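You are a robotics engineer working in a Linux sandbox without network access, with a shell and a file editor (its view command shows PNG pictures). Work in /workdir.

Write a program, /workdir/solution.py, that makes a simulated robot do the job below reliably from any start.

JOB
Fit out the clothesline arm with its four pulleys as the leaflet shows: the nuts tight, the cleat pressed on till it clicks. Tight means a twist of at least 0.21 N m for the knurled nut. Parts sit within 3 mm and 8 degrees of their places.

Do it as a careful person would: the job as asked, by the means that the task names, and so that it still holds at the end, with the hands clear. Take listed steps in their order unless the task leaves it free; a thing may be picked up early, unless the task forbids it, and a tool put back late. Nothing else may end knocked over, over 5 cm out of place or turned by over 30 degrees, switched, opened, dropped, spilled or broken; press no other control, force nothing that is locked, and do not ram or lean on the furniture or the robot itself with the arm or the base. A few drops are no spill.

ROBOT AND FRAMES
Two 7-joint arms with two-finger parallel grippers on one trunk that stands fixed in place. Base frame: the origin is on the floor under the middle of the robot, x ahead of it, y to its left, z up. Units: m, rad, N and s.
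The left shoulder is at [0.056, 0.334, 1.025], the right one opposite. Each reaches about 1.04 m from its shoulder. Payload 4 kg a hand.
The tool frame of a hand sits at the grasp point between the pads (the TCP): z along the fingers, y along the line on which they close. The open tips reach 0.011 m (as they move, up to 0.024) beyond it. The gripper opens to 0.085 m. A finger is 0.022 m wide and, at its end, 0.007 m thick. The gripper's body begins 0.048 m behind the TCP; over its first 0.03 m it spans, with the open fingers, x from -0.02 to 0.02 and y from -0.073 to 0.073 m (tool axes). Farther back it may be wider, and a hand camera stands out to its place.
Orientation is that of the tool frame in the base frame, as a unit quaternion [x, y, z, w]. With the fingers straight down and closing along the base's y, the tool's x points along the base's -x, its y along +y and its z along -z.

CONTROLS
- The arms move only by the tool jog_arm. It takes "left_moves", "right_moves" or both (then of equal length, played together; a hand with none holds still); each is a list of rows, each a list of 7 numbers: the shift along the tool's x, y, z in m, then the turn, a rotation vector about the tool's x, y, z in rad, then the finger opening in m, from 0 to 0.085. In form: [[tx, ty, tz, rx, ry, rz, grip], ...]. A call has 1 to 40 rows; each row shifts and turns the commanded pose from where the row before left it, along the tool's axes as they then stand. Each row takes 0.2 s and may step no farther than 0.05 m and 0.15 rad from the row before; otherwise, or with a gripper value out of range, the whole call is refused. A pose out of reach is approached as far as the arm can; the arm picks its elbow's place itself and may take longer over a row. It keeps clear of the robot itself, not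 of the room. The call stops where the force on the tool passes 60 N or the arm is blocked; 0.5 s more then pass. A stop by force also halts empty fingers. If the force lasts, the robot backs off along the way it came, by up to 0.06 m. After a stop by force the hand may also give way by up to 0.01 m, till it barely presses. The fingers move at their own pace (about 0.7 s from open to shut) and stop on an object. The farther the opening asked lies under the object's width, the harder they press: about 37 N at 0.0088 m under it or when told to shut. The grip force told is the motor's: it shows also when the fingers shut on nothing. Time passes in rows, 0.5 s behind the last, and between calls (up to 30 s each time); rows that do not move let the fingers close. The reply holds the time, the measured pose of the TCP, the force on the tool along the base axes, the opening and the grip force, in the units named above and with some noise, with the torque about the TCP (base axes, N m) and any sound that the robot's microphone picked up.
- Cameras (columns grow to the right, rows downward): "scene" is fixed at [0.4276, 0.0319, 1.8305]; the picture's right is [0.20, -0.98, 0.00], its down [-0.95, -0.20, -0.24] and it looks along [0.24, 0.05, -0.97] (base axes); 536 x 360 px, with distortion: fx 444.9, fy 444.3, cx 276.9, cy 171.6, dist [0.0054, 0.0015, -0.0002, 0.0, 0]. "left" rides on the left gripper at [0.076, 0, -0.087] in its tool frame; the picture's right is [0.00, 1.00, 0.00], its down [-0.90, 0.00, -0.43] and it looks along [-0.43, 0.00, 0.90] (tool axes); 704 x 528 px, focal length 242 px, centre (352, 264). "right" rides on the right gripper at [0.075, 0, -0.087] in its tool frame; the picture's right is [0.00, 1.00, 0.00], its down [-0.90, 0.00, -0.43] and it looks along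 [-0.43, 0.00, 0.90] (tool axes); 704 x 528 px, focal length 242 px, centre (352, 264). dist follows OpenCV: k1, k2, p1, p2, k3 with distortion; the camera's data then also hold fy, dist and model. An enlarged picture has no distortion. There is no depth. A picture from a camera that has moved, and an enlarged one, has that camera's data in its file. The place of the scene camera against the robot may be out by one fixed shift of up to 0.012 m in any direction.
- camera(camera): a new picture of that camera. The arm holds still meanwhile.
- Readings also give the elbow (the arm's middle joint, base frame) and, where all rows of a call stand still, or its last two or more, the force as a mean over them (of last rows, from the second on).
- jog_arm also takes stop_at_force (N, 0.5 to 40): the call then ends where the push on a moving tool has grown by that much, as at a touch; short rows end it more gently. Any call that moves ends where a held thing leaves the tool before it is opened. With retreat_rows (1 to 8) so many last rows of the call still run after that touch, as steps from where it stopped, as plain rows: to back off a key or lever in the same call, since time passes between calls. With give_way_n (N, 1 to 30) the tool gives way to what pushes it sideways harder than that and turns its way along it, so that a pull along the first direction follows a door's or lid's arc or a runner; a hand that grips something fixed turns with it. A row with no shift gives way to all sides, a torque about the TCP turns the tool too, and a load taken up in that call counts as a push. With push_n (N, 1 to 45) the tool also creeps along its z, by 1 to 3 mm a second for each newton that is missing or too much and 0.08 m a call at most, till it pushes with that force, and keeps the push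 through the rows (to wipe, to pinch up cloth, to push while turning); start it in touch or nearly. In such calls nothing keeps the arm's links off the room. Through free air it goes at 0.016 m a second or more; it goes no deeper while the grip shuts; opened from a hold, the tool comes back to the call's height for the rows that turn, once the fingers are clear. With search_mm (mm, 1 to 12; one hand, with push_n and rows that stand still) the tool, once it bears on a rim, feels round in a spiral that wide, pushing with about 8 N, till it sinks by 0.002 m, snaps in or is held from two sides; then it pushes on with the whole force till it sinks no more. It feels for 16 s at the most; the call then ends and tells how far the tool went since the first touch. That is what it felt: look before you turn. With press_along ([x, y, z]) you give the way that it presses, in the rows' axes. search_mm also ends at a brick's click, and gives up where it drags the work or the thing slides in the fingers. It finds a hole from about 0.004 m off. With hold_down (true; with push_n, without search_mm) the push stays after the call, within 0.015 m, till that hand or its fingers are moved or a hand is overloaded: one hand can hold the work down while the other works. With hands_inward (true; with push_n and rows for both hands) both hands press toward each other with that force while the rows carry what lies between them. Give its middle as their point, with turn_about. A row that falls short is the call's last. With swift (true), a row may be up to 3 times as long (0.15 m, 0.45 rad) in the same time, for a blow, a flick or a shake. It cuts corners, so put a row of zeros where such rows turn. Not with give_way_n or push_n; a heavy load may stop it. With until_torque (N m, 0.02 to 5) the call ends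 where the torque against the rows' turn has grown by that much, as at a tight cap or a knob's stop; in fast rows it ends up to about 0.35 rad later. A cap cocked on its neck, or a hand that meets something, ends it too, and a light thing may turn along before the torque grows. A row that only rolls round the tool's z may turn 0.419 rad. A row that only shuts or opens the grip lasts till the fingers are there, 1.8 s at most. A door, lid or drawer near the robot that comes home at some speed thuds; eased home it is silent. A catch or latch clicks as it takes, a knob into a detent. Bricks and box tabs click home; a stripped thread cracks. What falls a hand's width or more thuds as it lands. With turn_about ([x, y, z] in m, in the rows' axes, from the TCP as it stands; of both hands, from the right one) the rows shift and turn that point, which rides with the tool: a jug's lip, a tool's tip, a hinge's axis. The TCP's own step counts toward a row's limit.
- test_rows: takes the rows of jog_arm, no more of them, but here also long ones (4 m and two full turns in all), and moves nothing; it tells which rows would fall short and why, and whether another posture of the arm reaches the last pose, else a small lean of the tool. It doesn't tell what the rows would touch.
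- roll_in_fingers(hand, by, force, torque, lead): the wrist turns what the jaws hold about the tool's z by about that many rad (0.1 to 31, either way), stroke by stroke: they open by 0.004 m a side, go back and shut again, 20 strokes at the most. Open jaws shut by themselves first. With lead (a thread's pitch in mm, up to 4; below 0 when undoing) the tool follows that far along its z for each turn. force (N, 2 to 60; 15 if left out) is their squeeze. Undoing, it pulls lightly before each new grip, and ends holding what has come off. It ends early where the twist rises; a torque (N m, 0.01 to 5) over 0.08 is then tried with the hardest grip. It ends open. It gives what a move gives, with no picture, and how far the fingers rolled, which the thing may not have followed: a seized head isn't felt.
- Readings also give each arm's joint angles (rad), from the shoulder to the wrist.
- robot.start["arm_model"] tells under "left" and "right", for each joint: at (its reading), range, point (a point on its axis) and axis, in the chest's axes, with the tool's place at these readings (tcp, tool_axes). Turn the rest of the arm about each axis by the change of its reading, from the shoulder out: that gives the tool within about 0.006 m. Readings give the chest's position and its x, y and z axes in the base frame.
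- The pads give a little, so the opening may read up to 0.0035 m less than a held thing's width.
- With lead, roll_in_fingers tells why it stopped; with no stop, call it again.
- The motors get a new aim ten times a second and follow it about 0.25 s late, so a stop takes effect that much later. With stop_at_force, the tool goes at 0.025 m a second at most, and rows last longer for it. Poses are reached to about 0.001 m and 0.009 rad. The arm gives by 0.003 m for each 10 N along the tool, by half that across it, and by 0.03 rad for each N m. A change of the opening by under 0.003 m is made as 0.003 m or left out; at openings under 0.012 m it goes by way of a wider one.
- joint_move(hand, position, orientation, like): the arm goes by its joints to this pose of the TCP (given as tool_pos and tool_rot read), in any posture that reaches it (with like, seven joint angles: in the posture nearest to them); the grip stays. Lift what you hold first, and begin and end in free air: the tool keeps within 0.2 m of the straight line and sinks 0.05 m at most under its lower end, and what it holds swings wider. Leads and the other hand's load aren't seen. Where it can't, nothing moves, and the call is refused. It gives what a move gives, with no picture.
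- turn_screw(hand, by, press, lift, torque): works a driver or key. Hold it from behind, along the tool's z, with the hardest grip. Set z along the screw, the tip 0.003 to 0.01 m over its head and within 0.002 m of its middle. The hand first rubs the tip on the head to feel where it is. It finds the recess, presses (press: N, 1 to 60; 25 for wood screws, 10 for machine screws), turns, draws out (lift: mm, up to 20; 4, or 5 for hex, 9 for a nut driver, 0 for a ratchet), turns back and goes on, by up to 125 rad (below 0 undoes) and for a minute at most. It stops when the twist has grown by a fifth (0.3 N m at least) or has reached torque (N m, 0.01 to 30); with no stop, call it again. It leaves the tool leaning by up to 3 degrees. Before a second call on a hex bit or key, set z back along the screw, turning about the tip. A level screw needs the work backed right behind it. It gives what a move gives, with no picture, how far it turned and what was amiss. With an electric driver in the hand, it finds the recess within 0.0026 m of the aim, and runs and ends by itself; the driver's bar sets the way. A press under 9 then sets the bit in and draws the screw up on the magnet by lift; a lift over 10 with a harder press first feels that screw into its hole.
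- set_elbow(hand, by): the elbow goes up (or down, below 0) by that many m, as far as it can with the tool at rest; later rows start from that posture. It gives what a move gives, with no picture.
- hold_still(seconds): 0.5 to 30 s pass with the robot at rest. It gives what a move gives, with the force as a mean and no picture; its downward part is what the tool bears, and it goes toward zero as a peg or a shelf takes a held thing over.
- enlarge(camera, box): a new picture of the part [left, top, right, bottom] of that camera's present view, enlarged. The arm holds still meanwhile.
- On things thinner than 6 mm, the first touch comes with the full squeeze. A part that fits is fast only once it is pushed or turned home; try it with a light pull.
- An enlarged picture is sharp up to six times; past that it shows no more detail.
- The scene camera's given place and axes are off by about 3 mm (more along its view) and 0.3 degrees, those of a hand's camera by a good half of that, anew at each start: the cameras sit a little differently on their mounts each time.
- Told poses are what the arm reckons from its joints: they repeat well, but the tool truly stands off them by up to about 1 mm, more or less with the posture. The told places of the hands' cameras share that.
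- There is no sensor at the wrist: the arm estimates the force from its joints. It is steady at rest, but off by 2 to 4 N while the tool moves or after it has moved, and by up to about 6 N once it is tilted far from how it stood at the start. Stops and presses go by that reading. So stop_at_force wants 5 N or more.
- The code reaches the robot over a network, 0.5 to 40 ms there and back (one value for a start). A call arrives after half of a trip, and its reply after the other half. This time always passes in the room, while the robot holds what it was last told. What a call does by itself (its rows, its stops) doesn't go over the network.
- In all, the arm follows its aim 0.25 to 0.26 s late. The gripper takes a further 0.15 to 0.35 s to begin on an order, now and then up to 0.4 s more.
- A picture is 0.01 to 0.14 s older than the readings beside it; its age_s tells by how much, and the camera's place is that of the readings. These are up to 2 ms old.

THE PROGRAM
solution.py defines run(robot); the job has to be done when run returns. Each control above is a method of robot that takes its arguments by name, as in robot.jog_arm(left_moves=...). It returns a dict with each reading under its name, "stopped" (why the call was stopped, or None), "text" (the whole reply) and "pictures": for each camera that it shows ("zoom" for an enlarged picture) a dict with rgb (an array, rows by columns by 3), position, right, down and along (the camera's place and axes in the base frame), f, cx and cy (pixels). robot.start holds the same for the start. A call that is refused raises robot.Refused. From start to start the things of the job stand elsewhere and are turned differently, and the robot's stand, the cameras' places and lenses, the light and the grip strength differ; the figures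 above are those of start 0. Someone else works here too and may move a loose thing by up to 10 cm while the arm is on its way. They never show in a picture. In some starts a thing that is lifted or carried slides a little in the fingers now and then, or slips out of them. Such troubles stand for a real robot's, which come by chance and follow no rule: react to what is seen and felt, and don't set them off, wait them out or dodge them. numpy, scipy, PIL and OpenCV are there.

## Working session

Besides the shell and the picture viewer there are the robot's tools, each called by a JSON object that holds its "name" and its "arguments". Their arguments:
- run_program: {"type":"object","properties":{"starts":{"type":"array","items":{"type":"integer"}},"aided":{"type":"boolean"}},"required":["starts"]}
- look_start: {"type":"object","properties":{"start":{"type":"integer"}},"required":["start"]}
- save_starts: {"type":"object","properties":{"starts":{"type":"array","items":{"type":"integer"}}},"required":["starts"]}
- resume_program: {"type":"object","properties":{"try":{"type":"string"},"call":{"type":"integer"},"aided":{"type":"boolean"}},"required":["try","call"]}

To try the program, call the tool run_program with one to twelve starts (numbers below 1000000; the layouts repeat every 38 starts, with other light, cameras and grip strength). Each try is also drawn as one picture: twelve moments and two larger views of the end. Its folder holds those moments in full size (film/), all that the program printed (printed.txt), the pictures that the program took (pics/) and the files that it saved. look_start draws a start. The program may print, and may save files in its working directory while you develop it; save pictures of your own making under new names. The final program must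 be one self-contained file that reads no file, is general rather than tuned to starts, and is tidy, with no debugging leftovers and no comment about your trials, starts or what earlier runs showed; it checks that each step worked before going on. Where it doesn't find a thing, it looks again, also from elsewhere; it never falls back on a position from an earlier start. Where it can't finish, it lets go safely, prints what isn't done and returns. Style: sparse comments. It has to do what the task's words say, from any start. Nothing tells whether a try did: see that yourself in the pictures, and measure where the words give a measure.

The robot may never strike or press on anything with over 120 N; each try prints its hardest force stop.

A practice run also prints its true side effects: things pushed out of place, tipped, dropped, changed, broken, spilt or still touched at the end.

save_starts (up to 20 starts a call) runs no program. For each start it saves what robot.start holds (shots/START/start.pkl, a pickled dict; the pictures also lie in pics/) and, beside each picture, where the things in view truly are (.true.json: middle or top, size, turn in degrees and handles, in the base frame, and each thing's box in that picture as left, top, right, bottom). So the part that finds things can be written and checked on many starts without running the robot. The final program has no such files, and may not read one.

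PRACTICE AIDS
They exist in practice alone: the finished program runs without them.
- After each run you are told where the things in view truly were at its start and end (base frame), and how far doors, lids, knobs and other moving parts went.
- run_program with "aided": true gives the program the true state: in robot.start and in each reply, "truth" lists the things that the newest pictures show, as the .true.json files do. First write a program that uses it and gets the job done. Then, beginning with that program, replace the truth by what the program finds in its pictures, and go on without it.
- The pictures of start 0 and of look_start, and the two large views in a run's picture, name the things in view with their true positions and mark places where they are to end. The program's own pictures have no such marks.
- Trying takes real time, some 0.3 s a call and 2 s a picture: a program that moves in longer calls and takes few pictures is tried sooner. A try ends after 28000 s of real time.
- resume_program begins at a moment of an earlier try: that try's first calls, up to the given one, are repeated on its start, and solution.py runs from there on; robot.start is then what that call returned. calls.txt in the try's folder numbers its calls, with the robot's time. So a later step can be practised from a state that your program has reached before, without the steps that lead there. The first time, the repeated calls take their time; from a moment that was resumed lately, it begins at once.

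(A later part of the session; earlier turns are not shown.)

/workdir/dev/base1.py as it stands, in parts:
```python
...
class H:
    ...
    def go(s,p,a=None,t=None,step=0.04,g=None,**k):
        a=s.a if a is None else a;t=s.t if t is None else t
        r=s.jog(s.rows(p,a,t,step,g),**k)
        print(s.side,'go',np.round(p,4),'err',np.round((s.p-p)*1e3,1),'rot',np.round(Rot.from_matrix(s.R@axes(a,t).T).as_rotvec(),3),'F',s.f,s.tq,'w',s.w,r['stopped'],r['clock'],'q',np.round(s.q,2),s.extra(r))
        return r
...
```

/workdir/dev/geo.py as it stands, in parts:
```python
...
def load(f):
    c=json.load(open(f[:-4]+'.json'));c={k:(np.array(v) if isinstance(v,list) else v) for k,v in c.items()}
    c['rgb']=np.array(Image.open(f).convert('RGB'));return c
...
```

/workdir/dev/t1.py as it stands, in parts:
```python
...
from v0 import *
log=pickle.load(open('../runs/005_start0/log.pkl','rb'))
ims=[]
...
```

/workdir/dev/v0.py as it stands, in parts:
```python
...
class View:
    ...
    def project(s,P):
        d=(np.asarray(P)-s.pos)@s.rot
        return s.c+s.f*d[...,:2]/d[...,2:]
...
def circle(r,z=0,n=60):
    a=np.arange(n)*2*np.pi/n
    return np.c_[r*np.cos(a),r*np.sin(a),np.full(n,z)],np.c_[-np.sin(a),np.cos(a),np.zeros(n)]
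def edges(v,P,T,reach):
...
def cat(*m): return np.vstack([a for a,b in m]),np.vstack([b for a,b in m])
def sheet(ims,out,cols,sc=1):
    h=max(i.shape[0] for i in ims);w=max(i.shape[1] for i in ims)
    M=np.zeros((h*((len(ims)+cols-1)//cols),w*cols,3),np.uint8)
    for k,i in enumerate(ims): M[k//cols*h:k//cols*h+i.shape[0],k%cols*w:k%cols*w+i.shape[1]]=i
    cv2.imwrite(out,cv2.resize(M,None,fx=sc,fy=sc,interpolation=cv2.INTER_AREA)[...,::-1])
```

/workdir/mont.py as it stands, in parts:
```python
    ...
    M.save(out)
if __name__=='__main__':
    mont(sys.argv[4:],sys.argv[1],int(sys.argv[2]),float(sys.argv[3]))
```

View /tmp/a.png

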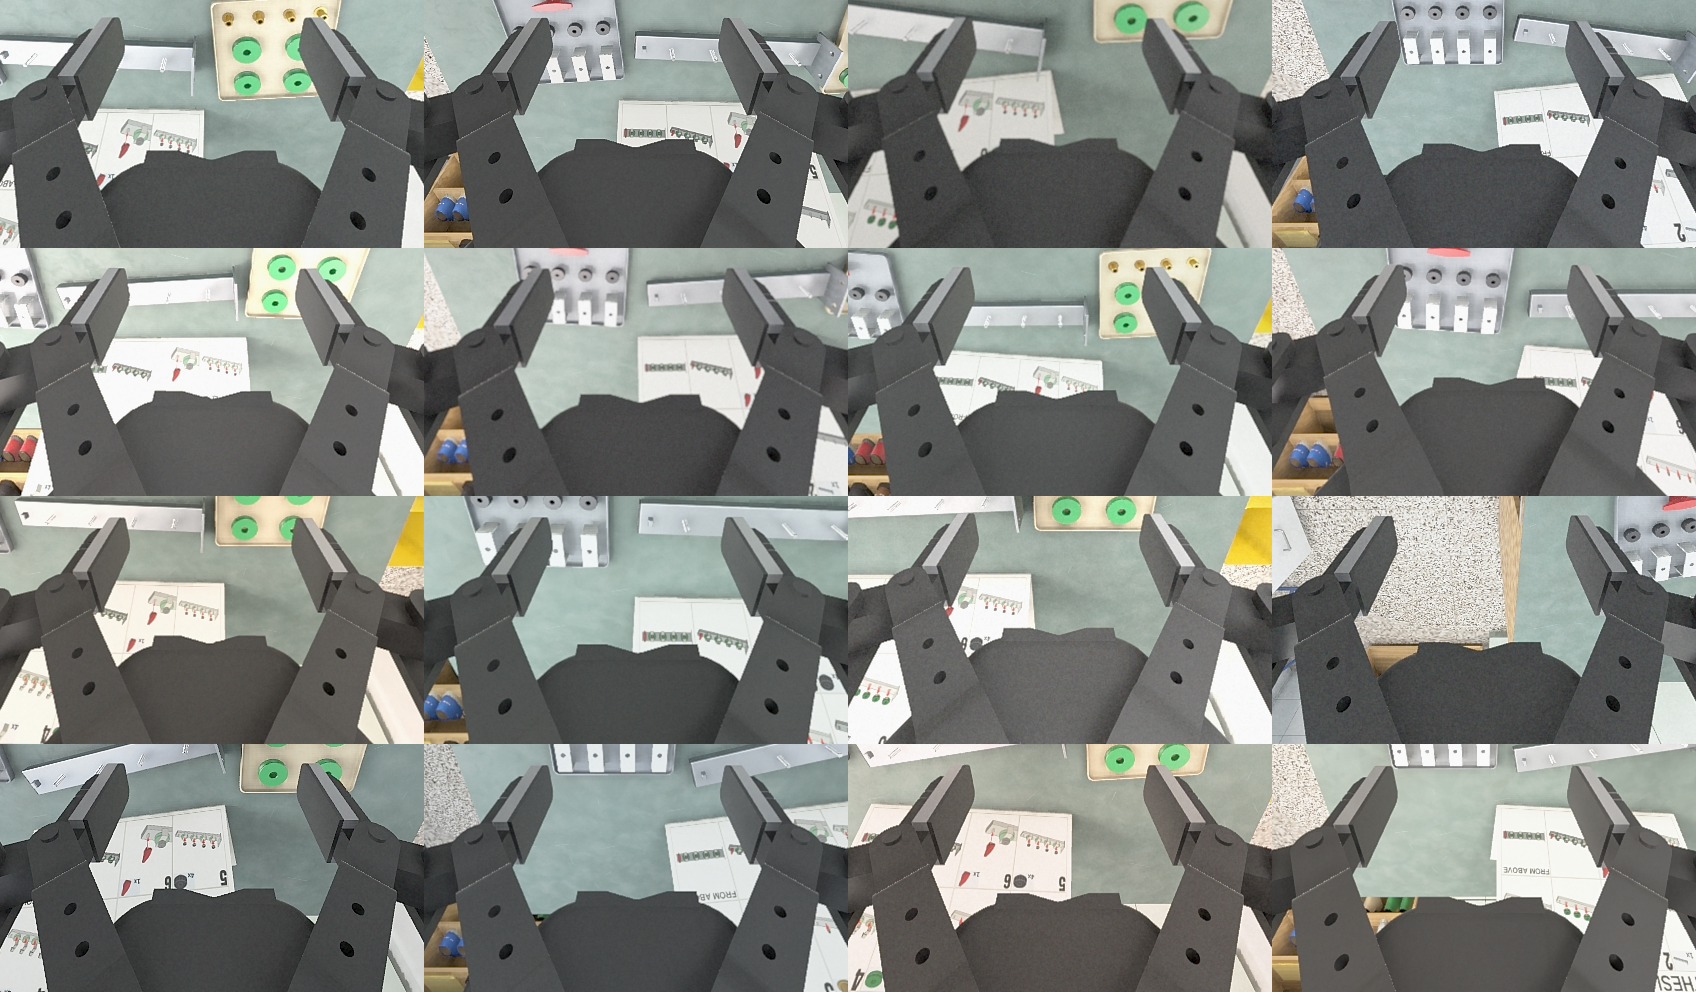

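```bash
cd /workdir/dev; cat > t3.py <<'E'
import pickle,sys
from v0 import *
log=pickle.load(open('../runs/005_start0/log.pkl','rb'))
X={'left':np.array([-4.52,0.16,3.53,-0.2,-1.29,-1.46])*1e-3,'right':np.array([0.33,0.08,-2.77,-1.27,1.48,3.47])*1e-3}
M=np.array([[0,-.9026,-.4304],[1,0,0],[0,-.4304,.9026]])
def view(e):
    x=X[e['side']];return View(e['pic'],e['p']+e['R']@(x[:3]+[.0755,0,-.087]),e['R']@M@Rot.from_rotvec(x[3:6]).as_matrix())
def seg(a,b,n=12,m=0.1):
    a,b=np.array(a,float),np.array(b,float);t=np.linspace(m,1-m,n)[:,None]
    return a+(b-a)*t,np.tile((b-a)/np.linalg.norm(b-a),(n,1))
def poly(c,n=12): return cat(*[seg(c[i],c[(i+1)%len(c)],n) for i in range(len(c))])
def mfit(vs,model,x0,reaches=(0.002,0.001,0.0005,0.0003),ims=None):
    x=np.array(x0,float)*1e-3
    for reach in reaches:
        E=[edges(v,*model(x),reach) for v in vs]
        def res(x):
            P=model(x)[0];return np.concatenate([np.minimum(w/np.median(w),1)*np.sum((v.project(P)-q)*n,1)/v.f*np.linalg.norm(P.mean(0)-v.pos)*1e3 for v,(q,n,w) in zip(vs,E)])
        o=optimize.least_squares(res,x,x_scale=1e-3,loss='cauchy',f_scale=max(0.05,reach*200));x=o.x
    if ims is not None:
        for v in vs:
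            im=v.rgb.copy()
            for p in v.project(model(x)[0]): cv2.circle(im,(int(p[0]+.5),int(p[1]+.5)),2,(0,0,255),-1)
            ims.append(im)
    print(x*1e3,np.median(abs(o.fun)));return x
def place(m,x,yaw):
    R=Rot.from_euler('z',yaw).as_matrix();return m[0]@R.T+x[:3],m[1]@R.T
V=lambda t:[view(e) for e in log if e['tag']==t]
if __name__=='__main__':
  ims=[]
  print('bush');x=mfit(V('bush'),lambda x:place(circle(x[3]),x,0),[616.5,432,763,4.3],ims=None)
  mfit(V('bush'),lambda y:place(cat(circle(y[3]),circle(y[4]),circle(y[5],y[6])),y,0),[*x*1e3,6,11,-17],(0.0005,0.0003),ims=ims)
  print('guard');mfit(V('guard'),lambda x:place(cat(circle(x[4]),poly([(x[5],x[6],0),(-x[5],x[6],0),(-x[5],-x[6],0),(x[5],-x[6],0)])),x,x[3]),[735,-213,772.5,87,4.5,32.5,12],ims=ims)
  def cleat(x):
    L,a,b,c=x[4:8];return place(poly([(L,c,0),(a,b,0),(-a,b,0),(-L,c,0),(-L,-c,0),(-a,-b,0),(a,-b,0),(L,-c,0)],8),x,x[3])
  print('cleat');mfit(V('cleat'),cleat,[594.5,-251,768,1658,35,10,8,4],ims=ims)
  print('stud');vs=V('studz');mfit(vs[:4],lambda x:place(cat(circle(x[3]),circle(x[4],x[5])),x,0),[709.5,209,788,3,4,-1],ims=ims)
  for k,p in((slice(4,6),[705.5,129]),(slice(6,7),[701.5,49]),(slice(7,9),[697.3,-31])):
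    mfit(vs[k],lambda x:place(cat(circle(.003),circle(.004,-.001)),np.r_[x,0.788],0),p)
  print('peg');mfit(V('peg'),lambda x:place(poly([(x[4],x[5],0),(-x[4],x[5],0),(-x[4],-x[5],0),(x[4],-x[5],0)]),x,x[3]),[694,-86.5,770,-52,5,3],(0.001,0.0005,0.0003),ims=ims)
  print('tube');mfit(V('stud'),lambda x:place(cat(seg((x[3],-.13,0),(x[3],.15,0),80),seg((-x[3],-.13,0),(-x[3],.15,0),80)),np.array([x[0],.079,x[1]]),x[2]),[703,757.5,-52,28.5],(0.002,0.001,0.0005))
  sheet(ims,'/tmp/a.png',6,0.4)
E
python3 t3.py
```

```text
bush
[616.79 432.   763.17   4.34] 0.026916998174277312
[616.78 431.99 763.17   4.34   6.23  11.02 -17.06] 0.03395221503560303
guard
[ 735.04 -212.82  771.85   75.74    4.7    33.12   12.24] 0.050901915412931514
cleat
[ 594.45 -250.88  766.82 1647.07   36.5    10.21    8.06    4.05] 0.04350496131859961
stud
[709.15 207.05 787.3    3.     3.01   0.01] 0.03170594733375357
[704.97 127.15] 0.040643099850471806
[700.88  47.34] 0.039107585893867404
[696.57 -32.45] 0.0318874043997584
peg
[694.1  -86.66 767.7  -54.07   5.04   2.89] 0.03605741276458935
tube
[702.2  755.39 -48.65  28.36] 0.11591980164490231
```

View /tmp/a.png

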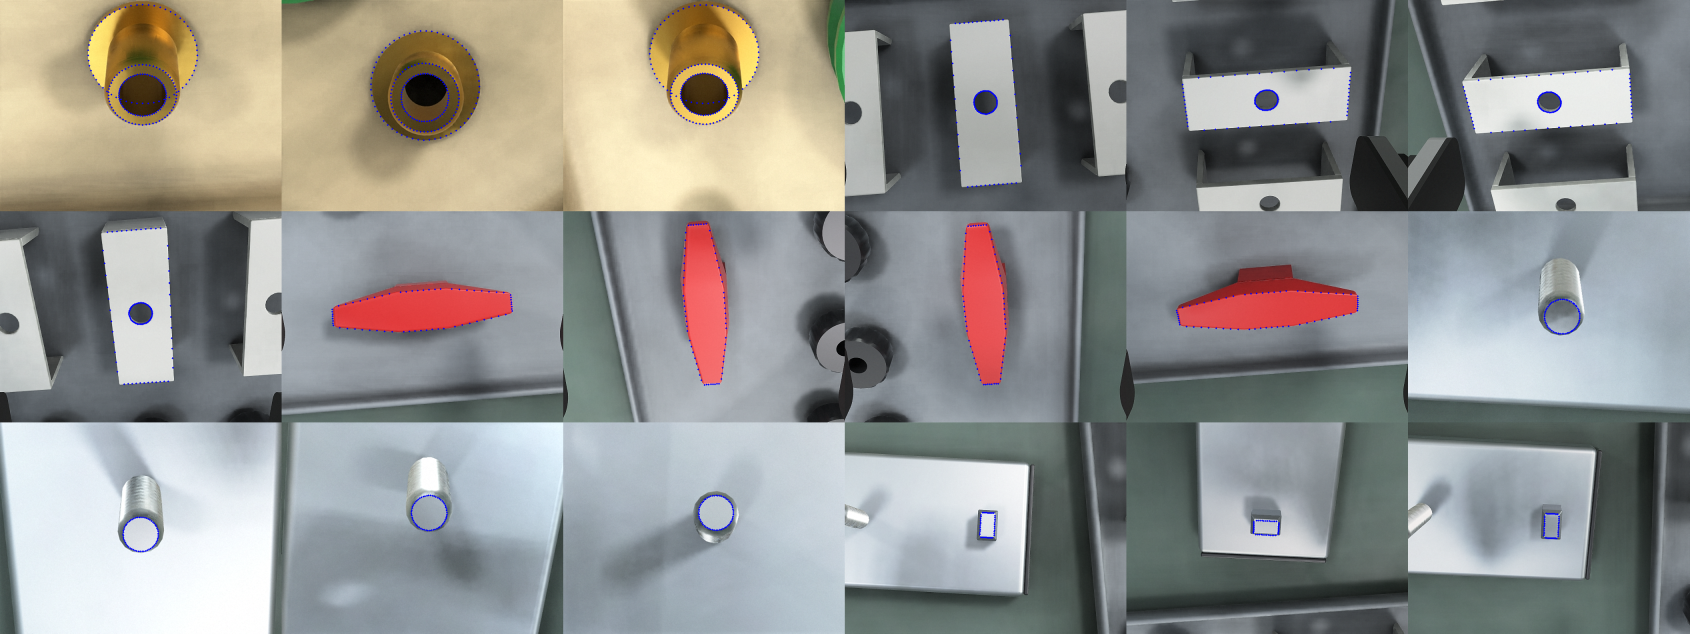

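```bash
cd /workdir; cat > dev/e4.py <<'E'
def run(robot):
    import io,contextlib
    L=H(robot,'left');R=H(robot,'right')
    log=[]
    def snap(h,box,tag):
        r=robot.enlarge(camera=h.side,box=box) if box else robot.camera(camera=h.side)
        c=list(r['pictures'].values())[0]
        log.append(dict(tag=tag,side=h.side,p=h.p,R=h.R,q=h.q,pic=c,truth=r.get('truth')))
    with contextlib.redirect_stdout(io.StringIO()):
        for h,y in((L,0.30),(R,-0.24)):
            h.go([0.44,y,1.05],0,0.35)
        for h in (L,R):
            snap(h,None,'full');snap(h,[150,0,554,303],'mid')
    pickle.dump(log,open('log.pkl','wb'))
E
cat dev/base1.py dev/e4.py > solution.py
```

```text
(no output)
```

{"name": "run_program", "arguments": {"starts": [1,3,6,7,9,10,11,14,15,17,18,19], "aided": true}}

```text
start 1: the program ran to its end; ended at 11 s after 6 calls; force stops 0; side effects: none; picture: runs/006_start1/film.png
truly, at the start (base frame, m): clothesline arm middle [0.695, 0.134, 0.77], turned -99.0 degrees; pulley bush middle [0.513, 0.585, 0.753], turned -87.0 degrees; line pulley middle [0.671, 0.563, 0.751], turned -87.0 degrees; line guard middle [0.709, -0.102, 0.758], turned -90.0 degrees; pulley bush middle [0.516, 0.532, 0.753], turned -87.0 degrees; line pulley middle [0.676, 0.463, 0.751], turned -87.0 degrees; line guard middle [0.71, -0.156, 0.758], turned -90.0 degrees; pulley bush middle [0.519, 0.478, 0.753], turned -87.0 degrees; line pulley middle [0.585, 0.558, 0.751], turned -87.0 degrees; line guard middle [0.71, -0.21, 0.758], turned -90.0 degrees; pulley bush middle [0.522, 0.424, 0.753], turned -87.0 degrees; line pulley middle [0.59, 0.458, 0.751], turned -87.0 degrees; line guard middle [0.711, -0.264, 0.758],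 turned -90.0 degrees; knurled nut middle [0.626, -0.103, 0.752], turned -90.0 degrees; knurled nut middle [0.627, -0.157, 0.752], turned -90.0 degrees; knurled nut middle [0.627, -0.211, 0.752], turned -90.0 degrees
truly, at the end (base frame, m): clothesline arm middle [0.695, 0.134, 0.77], turned -99.0 degrees; pulley bush middle [0.513, 0.585, 0.753], turned -87.0 degrees; line pulley middle [0.671, 0.563, 0.751], turned -87.0 degrees; line guard middle [0.709, -0.102, 0.758], turned -90.0 degrees; pulley bush middle [0.516, 0.532, 0.753], turned -87.0 degrees; line pulley middle [0.676, 0.463, 0.751], turned -87.0 degrees; line guard middle [0.71, -0.156, 0.758], turned -90.0 degrees; pulley bush middle [0.519, 0.478, 0.753], turned -87.0 degrees; line pulley middle [0.585, 0.558, 0.751], turned -87.0 degrees; line guard middle [0.71, -0.21, 0.758], turned -90.0 degrees; pulley bush middle [0.522, 0.424, 0.753], turned -87.0 degrees; line pulley middle [0.59, 0.458, 0.751], turned -87.0 degrees; line guard middle [0.711, -0.264, 0.758], turned -90.0 degrees; knurled nut middle [0.626, -0.103, 0.752], turned -90.0 degrees; knurled nut middle [0.627, -0.157, 0.752], turned -90.0 degrees; knurled nut middle [0.627, -0.211, 0.752], turned -90.0 degrees

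start 3: the program ran to its end; ended at 11 s after 6 calls; force stops 0; side effects: none; picture: runs/006_start3/film.png
truly, at the start (base frame, m): clothesline arm middle [0.755, 0.056, 0.77], turned -90.0 degrees; pulley bush middle [0.617, 0.456, 0.753], turned -86.0 degrees; line pulley middle [0.775, 0.435, 0.751], turned -86.0 degrees; line guard middle [0.779, -0.207, 0.758], turned -95.0 degrees; pulley bush middle [0.621, 0.402, 0.753], turned -86.0 degrees; line pulley middle [0.782, 0.335, 0.751], turned -86.0 degrees; line guard middle [0.774, -0.261, 0.758], turned -95.0 degrees; pulley bush middle [0.625, 0.348, 0.753], turned -86.0 degrees; line pulley middle [0.689, 0.43, 0.751], turned -86.0 degrees; line guard middle [0.769, -0.315, 0.758], turned -95.0 degrees; pulley bush middle [0.628, 0.294, 0.753], turned -86.0 degrees; line pulley middle [0.696, 0.33, 0.751], turned -86.0 degrees; line guard middle [0.765, -0.369, 0.758], turned -95.0 degrees; knurled nut middle [0.696, -0.2, 0.752], turned -95.0 degrees; knurled nut middle [0.691, -0.254, 0.752], turned -95.0 degrees; knurled nut middle [0.687, -0.308, 0.752], turned -95.0 degrees
truly, at the end (base frame, m): clothesline arm middle [0.755, 0.056, 0.77], turned -90.0 degrees; pulley bush middle [0.617, 0.456, 0.753], turned -86.0 degrees; line pulley middle [0.775, 0.435, 0.751], turned -86.0 degrees; line guard middle [0.779, -0.207, 0.758], turned -95.0 degrees; pulley bush middle [0.621, 0.402, 0.753], turned -86.0 degrees; line pulley middle [0.782, 0.335, 0.751], turned -86.0 degrees; line guard middle [0.774, -0.261, 0.758], turned -95.0 degrees; pulley bush middle [0.625, 0.348, 0.753], turned -86.0 degrees; line pulley middle [0.689, 0.43, 0.751], turned -86.0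 degrees; line guard middle [0.769, -0.315, 0.758], turned -95.0 degrees; pulley bush middle [0.628, 0.294, 0.753], turned -86.0 degrees; line pulley middle [0.696, 0.33, 0.751], turned -86.0 degrees; line guard middle [0.765, -0.369, 0.758], turned -95.0 degrees; knurled nut middle [0.696, -0.2, 0.752], turned -95.0 degrees; knurled nut middle [0.691, -0.254, 0.752], turned -95.0 degrees; knurled nut middle [0.687, -0.308, 0.752], turned -95.0 degrees

start 6: the program ran to its end; ended at 11 s after 6 calls; force stops 0; side effects: none; picture: runs/006_start6/film.png
truly, at the start (base frame, m): clothesline arm middle [0.651, 0.085, 0.77], turned -74.0 degrees; pulley bush middle [0.522, 0.496, 0.753], turned -90.0 degrees; line pulley middle [0.678, 0.466, 0.751], turned -90.0 degrees; line guard middle [0.647, -0.157, 0.758], turned -90.0 degrees; pulley bush middle [0.522, 0.442, 0.753], turned -90.0 degrees; line pulley middle [0.679, 0.366, 0.751], turned -90.0 degrees; line guard middle [0.647, -0.211, 0.758], turned -90.0 degrees; pulley bush middle [0.523, 0.388, 0.753], turned -90.0 degrees; line pulley middle [0.592, 0.465, 0.751], turned -90.0 degrees; line guard middle [0.647, -0.265, 0.758], turned -90.0 degrees; pulley bush middle [0.523, 0.334, 0.753], turned -90.0 degrees; line pulley middle [0.593, 0.365, 0.751], turned -90.0 degrees; line guard middle [0.647, -0.319, 0.758], turned -90.0 degrees; knurled nut middle [0.564, -0.157, 0.752], turned -90.0 degrees; knurled nut middle [0.564, -0.211, 0.752], turned -90.0 degrees; knurled nut middle [0.564, -0.265, 0.752], turned -90.0 degrees
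truly, at the end (base frame, m): clothesline arm middle [0.651, 0.085, 0.77], turned -74.0 degrees; pulley bush middle [0.522, 0.496, 0.753], turned -90.0 degrees; line pulley middle [0.678, 0.466, 0.751], turned -90.0 degrees; line guard middle [0.647, -0.157, 0.758], turned -90.0 degrees; pulley bush middle [0.522, 0.442, 0.753], turned -90.0 degrees; line pulley middle [0.679, 0.366, 0.751], turned -90.0 degrees; line guard middle [0.647, -0.211, 0.758], turned -90.0 degrees; pulley bush middle [0.523, 0.388, 0.753], turned -90.0 degrees; line pulley middle [0.592, 0.465, 0.751], turned -90.0 degrees; line guard middle [0.647, -0.265, 0.758], turned -90.0 degrees; pulley bush middle [0.523, 0.334, 0.753], turned -90.0 degrees; line pulley middle [0.593, 0.365, 0.751], turned -90.0 degrees; line guard middle [0.647, -0.319, 0.758], turned -90.0 degrees; knurled nut middle [0.564, -0.157, 0.752], turned -90.0 degrees; knurled nut middle [0.564, -0.211, 0.752], turned -90.0 degrees; knurled nut middle [0.564, -0.265, 0.752], turned -90.0 degrees

start 7: the program ran to its end; ended at 11 s after 6 calls; force stops 0; side effects: none; picture: runs/006_start7/film.png
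truly, at the start (base frame, m): clothesline arm middle [0.601, 0.088, 0.77], turned -80.0 degrees; pulley bush middle [0.48, 0.497, 0.753], turned -86.0 degrees; line pulley middle [0.638, 0.477, 0.751], turned -86.0 degrees; line guard middle [0.6, -0.159, 0.758], turned -90.0 degrees; pulley bush middle [0.484, 0.443, 0.753], turned -86.0 degrees; line pulley middle [0.645, 0.378, 0.751], turned -86.0 degrees; line guard middle [0.6, -0.213, 0.758], turned -90.0 degrees; pulley bush middle [0.488, 0.389, 0.753], turned -86.0 degrees; line pulley middle [0.552, 0.471, 0.751], turned -86.0 degrees; line guard middle [0.6, -0.267, 0.758], turned -90.0 degrees; pulley bush middle [0.492, 0.336, 0.753], turned -86.0 degrees; line pulley middle [0.559, 0.371, 0.751], turned -86.0 degrees; line guard middle [0.6, -0.321, 0.758], turned -90.0 degrees; knurled nut middle [0.517, -0.159, 0.752], turned -90.0 degrees; knurled nut middle [0.517, -0.213, 0.752], turned -90.0 degrees; knurled nut middle [0.517, -0.267, 0.752], turned -90.0 degrees
truly, at the end (base frame, m): clothesline arm middle [0.601, 0.088, 0.77], turned -80.0 degrees; pulley bush middle [0.48, 0.497, 0.753], turned -86.0 degrees; line pulley middle [0.638, 0.477, 0.751], turned -86.0 degrees; line guard middle [0.6, -0.159, 0.758], turned -90.0 degrees; pulley bush middle [0.484, 0.443, 0.753], turned -86.0 degrees; line pulley middle [0.645, 0.378, 0.751], turned -86.0 degrees; line guard middle [0.6, -0.213, 0.758], turned -90.0 degrees; pulley bush middle [0.488, 0.389, 0.753], turned -86.0 degrees; line pulley middle [0.552, 0.471, 0.751], turned -86.0 degrees; line guard middle [0.6, -0.267, 0.758], turned -90.0 degrees; pulley bush middle [0.492, 0.336, 0.753], turned -86.0 degrees; line pulley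 middle [0.559, 0.371, 0.751], turned -86.0 degrees; line guard middle [0.6, -0.321, 0.758], turned -90.0 degrees; knurled nut middle [0.517, -0.159, 0.752], turned -90.0 degrees; knurled nut middle [0.517, -0.213, 0.752], turned -90.0 degrees; knurled nut middle [0.517, -0.267, 0.752], turned -90.0 degrees

start 9: the program ran to its end; ended at 11 s after 6 calls; force stops 0; side effects: none; picture: runs/006_start9/film.png
truly, at the start (base frame, m): clothesline arm middle [0.739, 0.099, 0.77], turned -77.0 degrees; pulley bush middle [0.597, 0.506, 0.753], turned -92.0 degrees; line pulley middle [0.752, 0.47, 0.751], turned -92.0 degrees; line guard middle [0.75, -0.159, 0.758], turned -90.0 degrees; pulley bush middle [0.596, 0.452, 0.753], turned -92.0 degrees; line pulley middle [0.749, 0.37, 0.751], turned -92.0 degrees; line guard middle [0.75, -0.213, 0.758], turned -90.0 degrees; pulley bush middle [0.594, 0.399, 0.753], turned -92.0 degrees; line pulley middle [0.666, 0.473, 0.751], turned -92.0 degrees; line guard middle [0.75, -0.267, 0.758], turned -90.0 degrees; pulley bush middle [0.592, 0.345, 0.753], turned -92.0 degrees; line pulley middle [0.663, 0.373, 0.751], turned -92.0 degrees; line guard middle [0.75, -0.321, 0.758], turned -90.0 degrees; knurled nut middle [0.667, -0.159, 0.752], turned -90.0 degrees; knurled nut middle [0.667, -0.213, 0.752], turned -90.0 degrees; knurled nut middle [0.667, -0.267, 0.752], turned -90.0 degrees
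truly, at the end (base frame, m): clothesline arm middle [0.739, 0.099, 0.77], turned -77.0 degrees; pulley bush middle [0.597, 0.506, 0.753], turned -92.0 degrees; line pulley middle [0.752, 0.47, 0.751], turned -92.0 degrees; line guard middle [0.75, -0.159, 0.758], turned -90.0 degrees; pulley bush middle [0.596, 0.452, 0.753], turned -92.0 degrees; line pulley middle [0.749, 0.37, 0.751], turned -92.0 degrees; line guard middle [0.75, -0.213, 0.758], turned -90.0 degrees; pulley bush middle [0.594, 0.399, 0.753], turned -92.0 degrees; line pulley middle [0.666, 0.473, 0.751], turned -92.0 degrees; line guard middle [0.75, -0.267, 0.758], turned -90.0 degrees; pulley bush middle [0.592, 0.345, 0.753], turned -92.0 degrees; line pulley middle [0.663, 0.373, 0.751], turned -92.0 degrees; line guard middle [0.75, -0.321, 0.758], turned -90.0 degrees; knurled nut middle [0.667, -0.159, 0.752], turned -90.0 degrees; knurled nut middle [0.667, -0.213, 0.752], turned -90.0 degrees; knurled nut middle [0.667, -0.267, 0.752], turned -90.0 degrees

start 10: the program ran to its end; ended at 11 s after 6 calls; force stops 0; side effects: none; picture: runs/006_start10/film.png
truly, at the start (base frame, m): clothesline arm middle [0.557, 0.084, 0.77], turned -98.0 degrees; pulley bush middle [0.468, 0.503, 0.753], turned -89.0 degrees; line pulley middle [0.625, 0.476, 0.751], turned -89.0 degrees; line guard middle [0.6, -0.159, 0.758], turned -90.0 degrees; pulley bush middle [0.47, 0.449, 0.753], turned -89.0 degrees; line pulley middle [0.627, 0.376, 0.751], turned -89.0 degrees; line guard middle [0.6, -0.213, 0.758], turned -90.0 degrees; pulley bush middle [0.471, 0.395, 0.753], turned -89.0 degrees; line pulley middle [0.539, 0.474, 0.751], turned -89.0 degrees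; line guard middle [0.6, -0.267, 0.758], turned -90.0 degrees; pulley bush middle [0.472, 0.341, 0.753], turned -89.0 degrees; line pulley middle [0.541, 0.374, 0.751], turned -89.0 degrees; line guard middle [0.6, -0.321, 0.758], turned -90.0 degrees; knurled nut middle [0.517, -0.159, 0.752], turned -90.0 degrees; knurled nut middle [0.517, -0.213, 0.752], turned -90.0 degrees; knurled nut middle [0.517, -0.267, 0.752], turned -90.0 degrees
truly, at the end (base frame, m): clothesline arm middle [0.557, 0.084, 0.77], turned -98.0 degrees; pulley bush middle [0.468, 0.503, 0.753], turned -89.0 degrees; line pulley middle [0.625, 0.476, 0.751], turned -89.0 degrees; line guard middle [0.6, -0.159, 0.758], turned -90.0 degrees; pulley bush middle [0.47, 0.449, 0.753], turned -89.0 degrees; line pulley middle [0.627, 0.376, 0.751], turned -89.0 degrees; line guard middle [0.6, -0.213, 0.758], turned -90.0 degrees; pulley bush middle [0.471, 0.395, 0.753], turned -89.0 degrees; line pulley middle [0.539, 0.474, 0.751], turned -89.0 degrees; line guard middle [0.6, -0.267, 0.758], turned -90.0 degrees; pulley bush middle [0.472, 0.341, 0.753], turned -89.0 degrees; line pulley middle [0.541, 0.374, 0.751], turned -89.0 degrees; line guard middle [0.6, -0.321, 0.758], turned -90.0 degrees; knurled nut middle [0.517, -0.159, 0.752], turned -90.0 degrees; knurled nut middle [0.517, -0.213, 0.752], turned -90.0 degrees; knurled nut middle [0.517, -0.267, 0.752], turned -90.0 degrees

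start 11: the program ran to its end; ended at 11 s after 6 calls; force stops 0; side effects: none; picture: runs/006_start11/film.png
truly, at the start (base frame, m): clothesline arm middle [0.572, -0.001, 0.77], turned -85.0 degrees; pulley bush middle [0.421, 0.429, 0.753], turned -90.0 degrees; line pulley middle [0.577, 0.398, 0.751], turned -90.0 degrees; line guard middle [0.626, -0.26, 0.758], turned -95.0 degrees; pulley bush middle [0.421, 0.375, 0.753], turned -90.0 degrees; line pulley middle [0.577, 0.298, 0.751], turned -90.0 degrees; line guard middle [0.622, -0.314, 0.758], turned -95.0 degrees; pulley bush middle [0.421, 0.321, 0.753], turned -90.0 degrees; line pulley middle [0.491, 0.398, 0.751], turned -90.0 degrees; line guard middle [0.617, -0.367, 0.758], turned -95.0 degrees; pulley bush middle [0.421, 0.267, 0.753], turned -90.0 degrees; line pulley middle [0.491, 0.298, 0.751], turned -90.0 degrees; line guard middle [0.613, -0.421, 0.758], turned -95.0 degrees; knurled nut middle [0.543, -0.253, 0.752], turned -95.0 degrees; knurled nut middle [0.539, -0.307, 0.752], turned -95.0 degrees; knurled nut middle [0.535, -0.361, 0.752], turned -95.0 degrees
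truly, at the end (base frame, m): clothesline arm middle [0.572, -0.001, 0.77], turned -85.0 degrees; pulley bush middle [0.421, 0.429, 0.753], turned -90.0 degrees; line pulley middle [0.577, 0.398, 0.751], turned -90.0 degrees; line guard middle [0.626, -0.26, 0.758], turned -95.0 degrees; pulley bush middle [0.421, 0.375, 0.753], turned -90.0 degrees; line pulley middle [0.577, 0.298, 0.751], turned -90.0 degrees; line guard middle [0.622, -0.314, 0.758], turned -95.0 degrees; pulley bush middle [0.421, 0.321, 0.753], turned -90.0 degrees; line pulley middle [0.491, 0.398, 0.751], turned -90.0 degrees; line guard middle [0.617, -0.367, 0.758], turned -95.0 degrees; pulley bush middle [0.421, 0.267, 0.753], turned -90.0 degrees; line pulley middle [0.491, 0.298, 0.751], turned -90.0 degrees; line guard middle [0.613, -0.421, 0.758], turned -95.0 degrees; knurled nut middle [0.543, -0.253, 0.752], turned -95.0 degrees; knurled nut middle [0.539, -0.307, 0.752], turned -95.0 degrees; knurled nut middle [0.535, -0.361, 0.752], turned -95.0 degrees

start 14: the program ran to its end; ended at 11 s after 6 calls; force stops 0; side effects: none; picture: runs/006_start14/film.png
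truly, at the start (base frame, m): clothesline arm middle [0.625, 0.132, 0.77], turned -87.0 degrees; pulley bush middle [0.512, 0.56, 0.753], turned -91.0 degrees; line pulley middle [0.668, 0.526, 0.751], turned -91.0 degrees; line guard middle [0.648, -0.105, 0.758], turned -86.0 degrees; pulley bush middle [0.512, 0.506, 0.753], turned -91.0 degrees; line pulley middle [0.666, 0.426, 0.751], turned -91.0 degrees; line guard middle [0.651, -0.159, 0.758], turned -86.0 degrees; pulley bush middle [0.511, 0.452, 0.753], turned -91.0 degrees; line pulley middle [0.582, 0.527, 0.751], turned -91.0 degrees; line guard middle [0.654, -0.213, 0.758], turned -86.0 degrees; pulley bush middle [0.51, 0.398, 0.753], turned -91.0 degrees; line pulley middle [0.58, 0.427, 0.751], turned -91.0 degrees; line guard middle [0.658, -0.267, 0.758], turned -86.0 degrees; knurled nut middle [0.565, -0.11, 0.752], turned -86.0 degrees; knurled nut middle [0.568, -0.164, 0.752], turned -86.0 degrees; knurled nut middle [0.572, -0.218, 0.752], turned -86.0 degrees
truly, at the end (base frame, m): clothesline arm middle [0.625, 0.132, 0.77], turned -87.0 degrees; pulley bush middle [0.512, 0.56, 0.753], turned -91.0 degrees; line pulley middle [0.668, 0.526, 0.751], turned -91.0 degrees; line guard middle [0.648, -0.105, 0.758], turned -86.0 degrees; pulley bush middle [0.512, 0.506, 0.753], turned -91.0 degrees; line pulley middle [0.666, 0.426, 0.751], turned -91.0 degrees; line guard middle [0.651, -0.159, 0.758], turned -86.0 degrees; pulley bush middle [0.511, 0.452, 0.753], turned -91.0 degrees; line pulley middle [0.582, 0.527, 0.751], turned -91.0 degrees; line guard middle [0.654, -0.213, 0.758], turned -86.0 degrees; pulley bush middle [0.51, 0.398, 0.753], turned -91.0 degrees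; line pulley middle [0.58, 0.427, 0.751], turned -91.0 degrees; line guard middle [0.658, -0.267, 0.758], turned -86.0 degrees; knurled nut middle [0.565, -0.11, 0.752], turned -86.0 degrees; knurled nut middle [0.568, -0.164, 0.752], turned -86.0 degrees; knurled nut middle [0.572, -0.218, 0.752], turned -86.0 degrees

start 15: the program ran to its end; ended at 11 s after 6 calls; force stops 0; side effects: none; picture: runs/006_start15/film.png
truly, at the start (base frame, m): clothesline arm middle [0.745, -0.056, 0.77], turned -89.0 degrees; pulley bush middle [0.588, 0.377, 0.753], turned -100.0 degrees; line pulley middle [0.736, 0.319, 0.751], turned -100.0 degrees; line guard middle [0.758, -0.294, 0.758], turned -83.0 degrees; pulley bush middle [0.578, 0.324, 0.753], turned -100.0 degrees; line pulley middle [0.718, 0.22, 0.751], turned -100.0 degrees; line guard middle [0.764, -0.347, 0.758], turned -83.0 degrees; pulley bush middle [0.568, 0.271, 0.753], turned -100.0 degrees; line pulley middle [0.651, 0.334, 0.751], turned -100.0 degrees; line guard middle [0.77, -0.401, 0.758], turned -83.0 degrees; pulley bush middle [0.559, 0.218, 0.753], turned -100.0 degrees; line pulley middle [0.633, 0.236, 0.751], turned -100.0 degrees; line guard middle [0.777, -0.454, 0.758], turned -83.0 degrees; knurled nut middle [0.676, -0.303, 0.752], turned -83.0 degrees; knurled nut middle [0.682, -0.357, 0.752], turned -83.0 degrees; knurled nut middle [0.688, -0.41, 0.752], turned -83.0 degrees
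truly, at the end (base frame, m): clothesline arm middle [0.745, -0.056, 0.77], turned -89.0 degrees; pulley bush middle [0.588, 0.377, 0.753], turned -100.0 degrees; line pulley middle [0.736, 0.319, 0.751], turned -100.0 degrees; line guard middle [0.758, -0.294, 0.758], turned -83.0 degrees; pulley bush middle [0.578, 0.324, 0.753], turned -100.0 degrees; line pulley middle [0.718, 0.22, 0.751], turned -100.0 degrees; line guard middle [0.764, -0.347, 0.758], turned -83.0 degrees; pulley bush middle [0.568, 0.271, 0.753], turned -100.0 degrees; line pulley middle [0.651, 0.334, 0.751], turned -100.0 degrees; line guard middle [0.77, -0.401, 0.758], turned -83.0 degrees; pulley bush middle [0.559, 0.218, 0.753], turned -100.0 degrees; line pulley middle [0.633, 0.236, 0.751], turned -100.0 degrees; line guard middle [0.777, -0.454, 0.758], turned -83.0 degrees; knurled nut middle [0.676, -0.303, 0.752], turned -83.0 degrees; knurled nut middle [0.682, -0.357, 0.752], turned -83.0 degrees; knurled nut middle [0.688, -0.41, 0.752], turned -83.0 degrees

start 17: the program ran to its end; ended at 11 s after 6 calls; force stops 0; side effects: none; picture: runs/006_start17/film.png
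truly, at the start (base frame, m): clothesline arm middle [0.57, -0.066, 0.77], turned -91.0 degrees; pulley bush middle [0.464, 0.339, 0.753], turned -87.0 degrees; line pulley middle [0.621, 0.317, 0.751], turned -87.0 degrees; line guard middle [0.6, -0.309, 0.758], turned -90.0 degrees; pulley bush middle [0.467, 0.285, 0.753], turned -87.0 degrees; line pulley middle [0.627, 0.217, 0.751], turned -87.0 degrees; line guard middle [0.6, -0.363, 0.758], turned -90.0 degrees; pulley bush middle [0.47, 0.231, 0.753], turned -87.0 degrees; line pulley middle [0.535, 0.312, 0.751], turned -87.0 degrees; line guard middle [0.6, -0.417, 0.758], turned -90.0 degrees; pulley bush middle [0.473, 0.177, 0.753], turned -87.0 degrees; line pulley middle [0.541, 0.212, 0.751], turned -87.0 degrees; line guard middle [0.6, -0.471, 0.758], turned -90.0 degrees; knurled nut middle [0.517, -0.309, 0.752], turned -90.0 degrees; knurled nut middle [0.517, -0.363, 0.752], turned -90.0 degrees; knurled nut middle [0.517, -0.417, 0.752], turned -90.0 degrees
truly, at the end (base frame, m): clothesline arm middle [0.57, -0.066, 0.77], turned -91.0 degrees; pulley bush middle [0.464, 0.339, 0.753], turned -87.0 degrees; line pulley middle [0.621, 0.317, 0.751], turned -87.0 degrees; line guard middle [0.6, -0.309, 0.758], turned -90.0 degrees; pulley bush middle [0.467, 0.285, 0.753], turned -87.0 degrees; line pulley middle [0.627, 0.217, 0.751], turned -87.0 degrees; line guard middle [0.6, -0.363, 0.758], turned -90.0 degrees; pulley bush middle [0.47, 0.231, 0.753], turned -87.0 degrees; line pulley middle [0.535, 0.312, 0.751], turned -87.0 degrees; line guard middle [0.6, -0.417, 0.758], turned -90.0 degrees; pulley bush middle [0.473, 0.177, 0.753], turned -87.0 degrees; line pulley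 middle [0.541, 0.212, 0.751], turned -87.0 degrees; line guard middle [0.6, -0.471, 0.758], turned -90.0 degrees; knurled nut middle [0.517, -0.309, 0.752], turned -90.0 degrees; knurled nut middle [0.517, -0.363, 0.752], turned -90.0 degrees; knurled nut middle [0.517, -0.417, 0.752], turned -90.0 degrees

start 18: the program ran to its end; ended at 11 s after 6 calls; force stops 0; side effects: none; picture: runs/006_start18/film.png
truly, at the start (base frame, m): clothesline arm middle [0.721, -0.074, 0.77], turned -84.0 degrees; pulley bush middle [0.616, 0.339, 0.753], turned -84.0 degrees; line pulley middle [0.774, 0.323, 0.751], turned -84.0 degrees; line guard middle [0.75, -0.309, 0.758], turned -90.0 degrees; pulley bush middle [0.621, 0.285, 0.753], turned -84.0 degrees; line pulley middle [0.784, 0.224, 0.751], turned -84.0 degrees; line guard middle [0.75, -0.363, 0.758], turned -90.0 degrees; pulley bush middle [0.627, 0.231, 0.753], turned -84.0 degrees; line pulley middle [0.689, 0.315, 0.751], turned -84.0 degrees; line guard middle [0.75, -0.417, 0.758], turned -90.0 degrees; pulley bush middle [0.632, 0.177, 0.753], turned -84.0 degrees; line pulley middle [0.699, 0.215, 0.751], turned -84.0 degrees; line guard middle [0.75, -0.471, 0.758], turned -90.0 degrees; knurled nut middle [0.667, -0.309, 0.752], turned -90.0 degrees; knurled nut middle [0.667, -0.363, 0.752], turned -90.0 degrees; knurled nut middle [0.667, -0.417, 0.752], turned -90.0 degrees
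truly, at the end (base frame, m): clothesline arm middle [0.721, -0.074, 0.77], turned -84.0 degrees; pulley bush middle [0.616, 0.339, 0.753], turned -84.0 degrees; line pulley middle [0.774, 0.323, 0.751], turned -84.0 degrees; line guard middle [0.75, -0.309, 0.758], turned -90.0 degrees; pulley bush middle [0.621, 0.285, 0.753], turned -84.0 degrees; line pulley middle [0.784, 0.224, 0.751], turned -84.0 degrees; line guard middle [0.75, -0.363, 0.758], turned -90.0 degrees; pulley bush middle [0.627, 0.231, 0.753], turned -84.0 degrees; line pulley middle [0.689, 0.315, 0.751], turned -84.0 degrees; line guard middle [0.75, -0.417, 0.758], turned -90.0 degrees; pulley bush middle [0.632, 0.177, 0.753], turned -84.0 degrees; line pulley middle [0.699, 0.215, 0.751], turned -84.0 degrees; line guard middle [0.75, -0.471, 0.758], turned -90.0 degrees; knurled nut middle [0.667, -0.309, 0.752], turned -90.0 degrees; knurled nut middle [0.667, -0.363, 0.752], turned -90.0 degrees; knurled nut middle [0.667, -0.417, 0.752], turned -90.0 degrees

start 19: the program ran to its end; ended at 11 s after 6 calls; force stops 0; side effects: none; picture: runs/006_start19/film.png
truly, at the start (base frame, m): clothesline arm middle [0.715, 0.037, 0.77], turned -82.0 degrees; pulley bush middle [0.626, 0.438, 0.753], turned -82.0 degrees; line pulley middle [0.785, 0.429, 0.751], turned -82.0 degrees; line guard middle [0.75, -0.209, 0.758], turned -90.0 degrees; pulley bush middle [0.634, 0.384, 0.753], turned -82.0 degrees; line pulley middle [0.799, 0.33, 0.751], turned -82.0 degrees; line guard middle [0.75, -0.263, 0.758], turned -90.0 degrees; pulley bush middle [0.641, 0.331, 0.753], turned -82.0 degrees; line pulley middle [0.7, 0.417, 0.751], turned -82.0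 degrees; line guard middle [0.75, -0.317, 0.758], turned -90.0 degrees; pulley bush middle [0.649, 0.277, 0.753], turned -82.0 degrees; line pulley middle [0.714, 0.318, 0.751], turned -82.0 degrees; line guard middle [0.75, -0.371, 0.758], turned -90.0 degrees; knurled nut middle [0.667, -0.209, 0.752], turned -90.0 degrees; knurled nut middle [0.667, -0.263, 0.752], turned -90.0 degrees; knurled nut middle [0.667, -0.317, 0.752], turned -90.0 degrees
truly, at the end (base frame, m): clothesline arm middle [0.715, 0.037, 0.77], turned -82.0 degrees; pulley bush middle [0.626, 0.438, 0.753], turned -82.0 degrees; line pulley middle [0.785, 0.429, 0.751], turned -82.0 degrees; line guard middle [0.75, -0.209, 0.758], turned -90.0 degrees; pulley bush middle [0.634, 0.384, 0.753], turned -82.0 degrees; line pulley middle [0.799, 0.33, 0.751], turned -82.0 degrees; line guard middle [0.75, -0.263, 0.758], turned -90.0 degrees; pulley bush middle [0.641, 0.331, 0.753], turned -82.0 degrees; line pulley middle [0.7, 0.417, 0.751], turned -82.0 degrees; line guard middle [0.75, -0.317, 0.758], turned -90.0 degrees; pulley bush middle [0.649, 0.277, 0.753], turned -82.0 degrees; line pulley middle [0.714, 0.318, 0.751], turned -82.0 degrees; line guard middle [0.75, -0.371, 0.758], turned -90.0 degrees; knurled nut middle [0.667, -0.209, 0.752], turned -90.0 degrees; knurled nut middle [0.667, -0.263, 0.752], turned -90.0 degrees; knurled nut middle [0.667, -0.317, 0.752], turned -90.0 degrees
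```

```bash
cd /workdir/dev; cat > t4.py <<'E'
import pickle,sys,glob
from v0 import *
M=np.array([[0,-.9026,-.4304],[1,0,0],[0,-.4304,.9026]])
def view(e): return View(e['pic'],e['p']+e['R']@[.0755,0,-.087],e['R']@M)
ims=[]
for s in (3,6,9,11,15,17,18,19):
    log=pickle.load(open(f'../runs/006_start{s}/log.pkl','rb'))
    x=0.95-np.arange(400)*0.0015;y=0.68-np.arange(840)*0.0015
    P=np.stack(np.broadcast_arrays(x[:,None],y[None,:],0.745),-1)
    out=[]
    for e in log:
        if e['tag']=='mid':
            v=view(e);uv=v.project(P).astype(np.float32);out.append(cv2.remap(v.rgb,uv[...,0],uv[...,1],cv2.INTER_LINEAR))
    ims.append(np.where((y>0.03)[None,:,None],out[0],out[1]))
sheet(ims,'/tmp/a.png',2,1)
E
python3 t4.py
```

```text
(no output)
```

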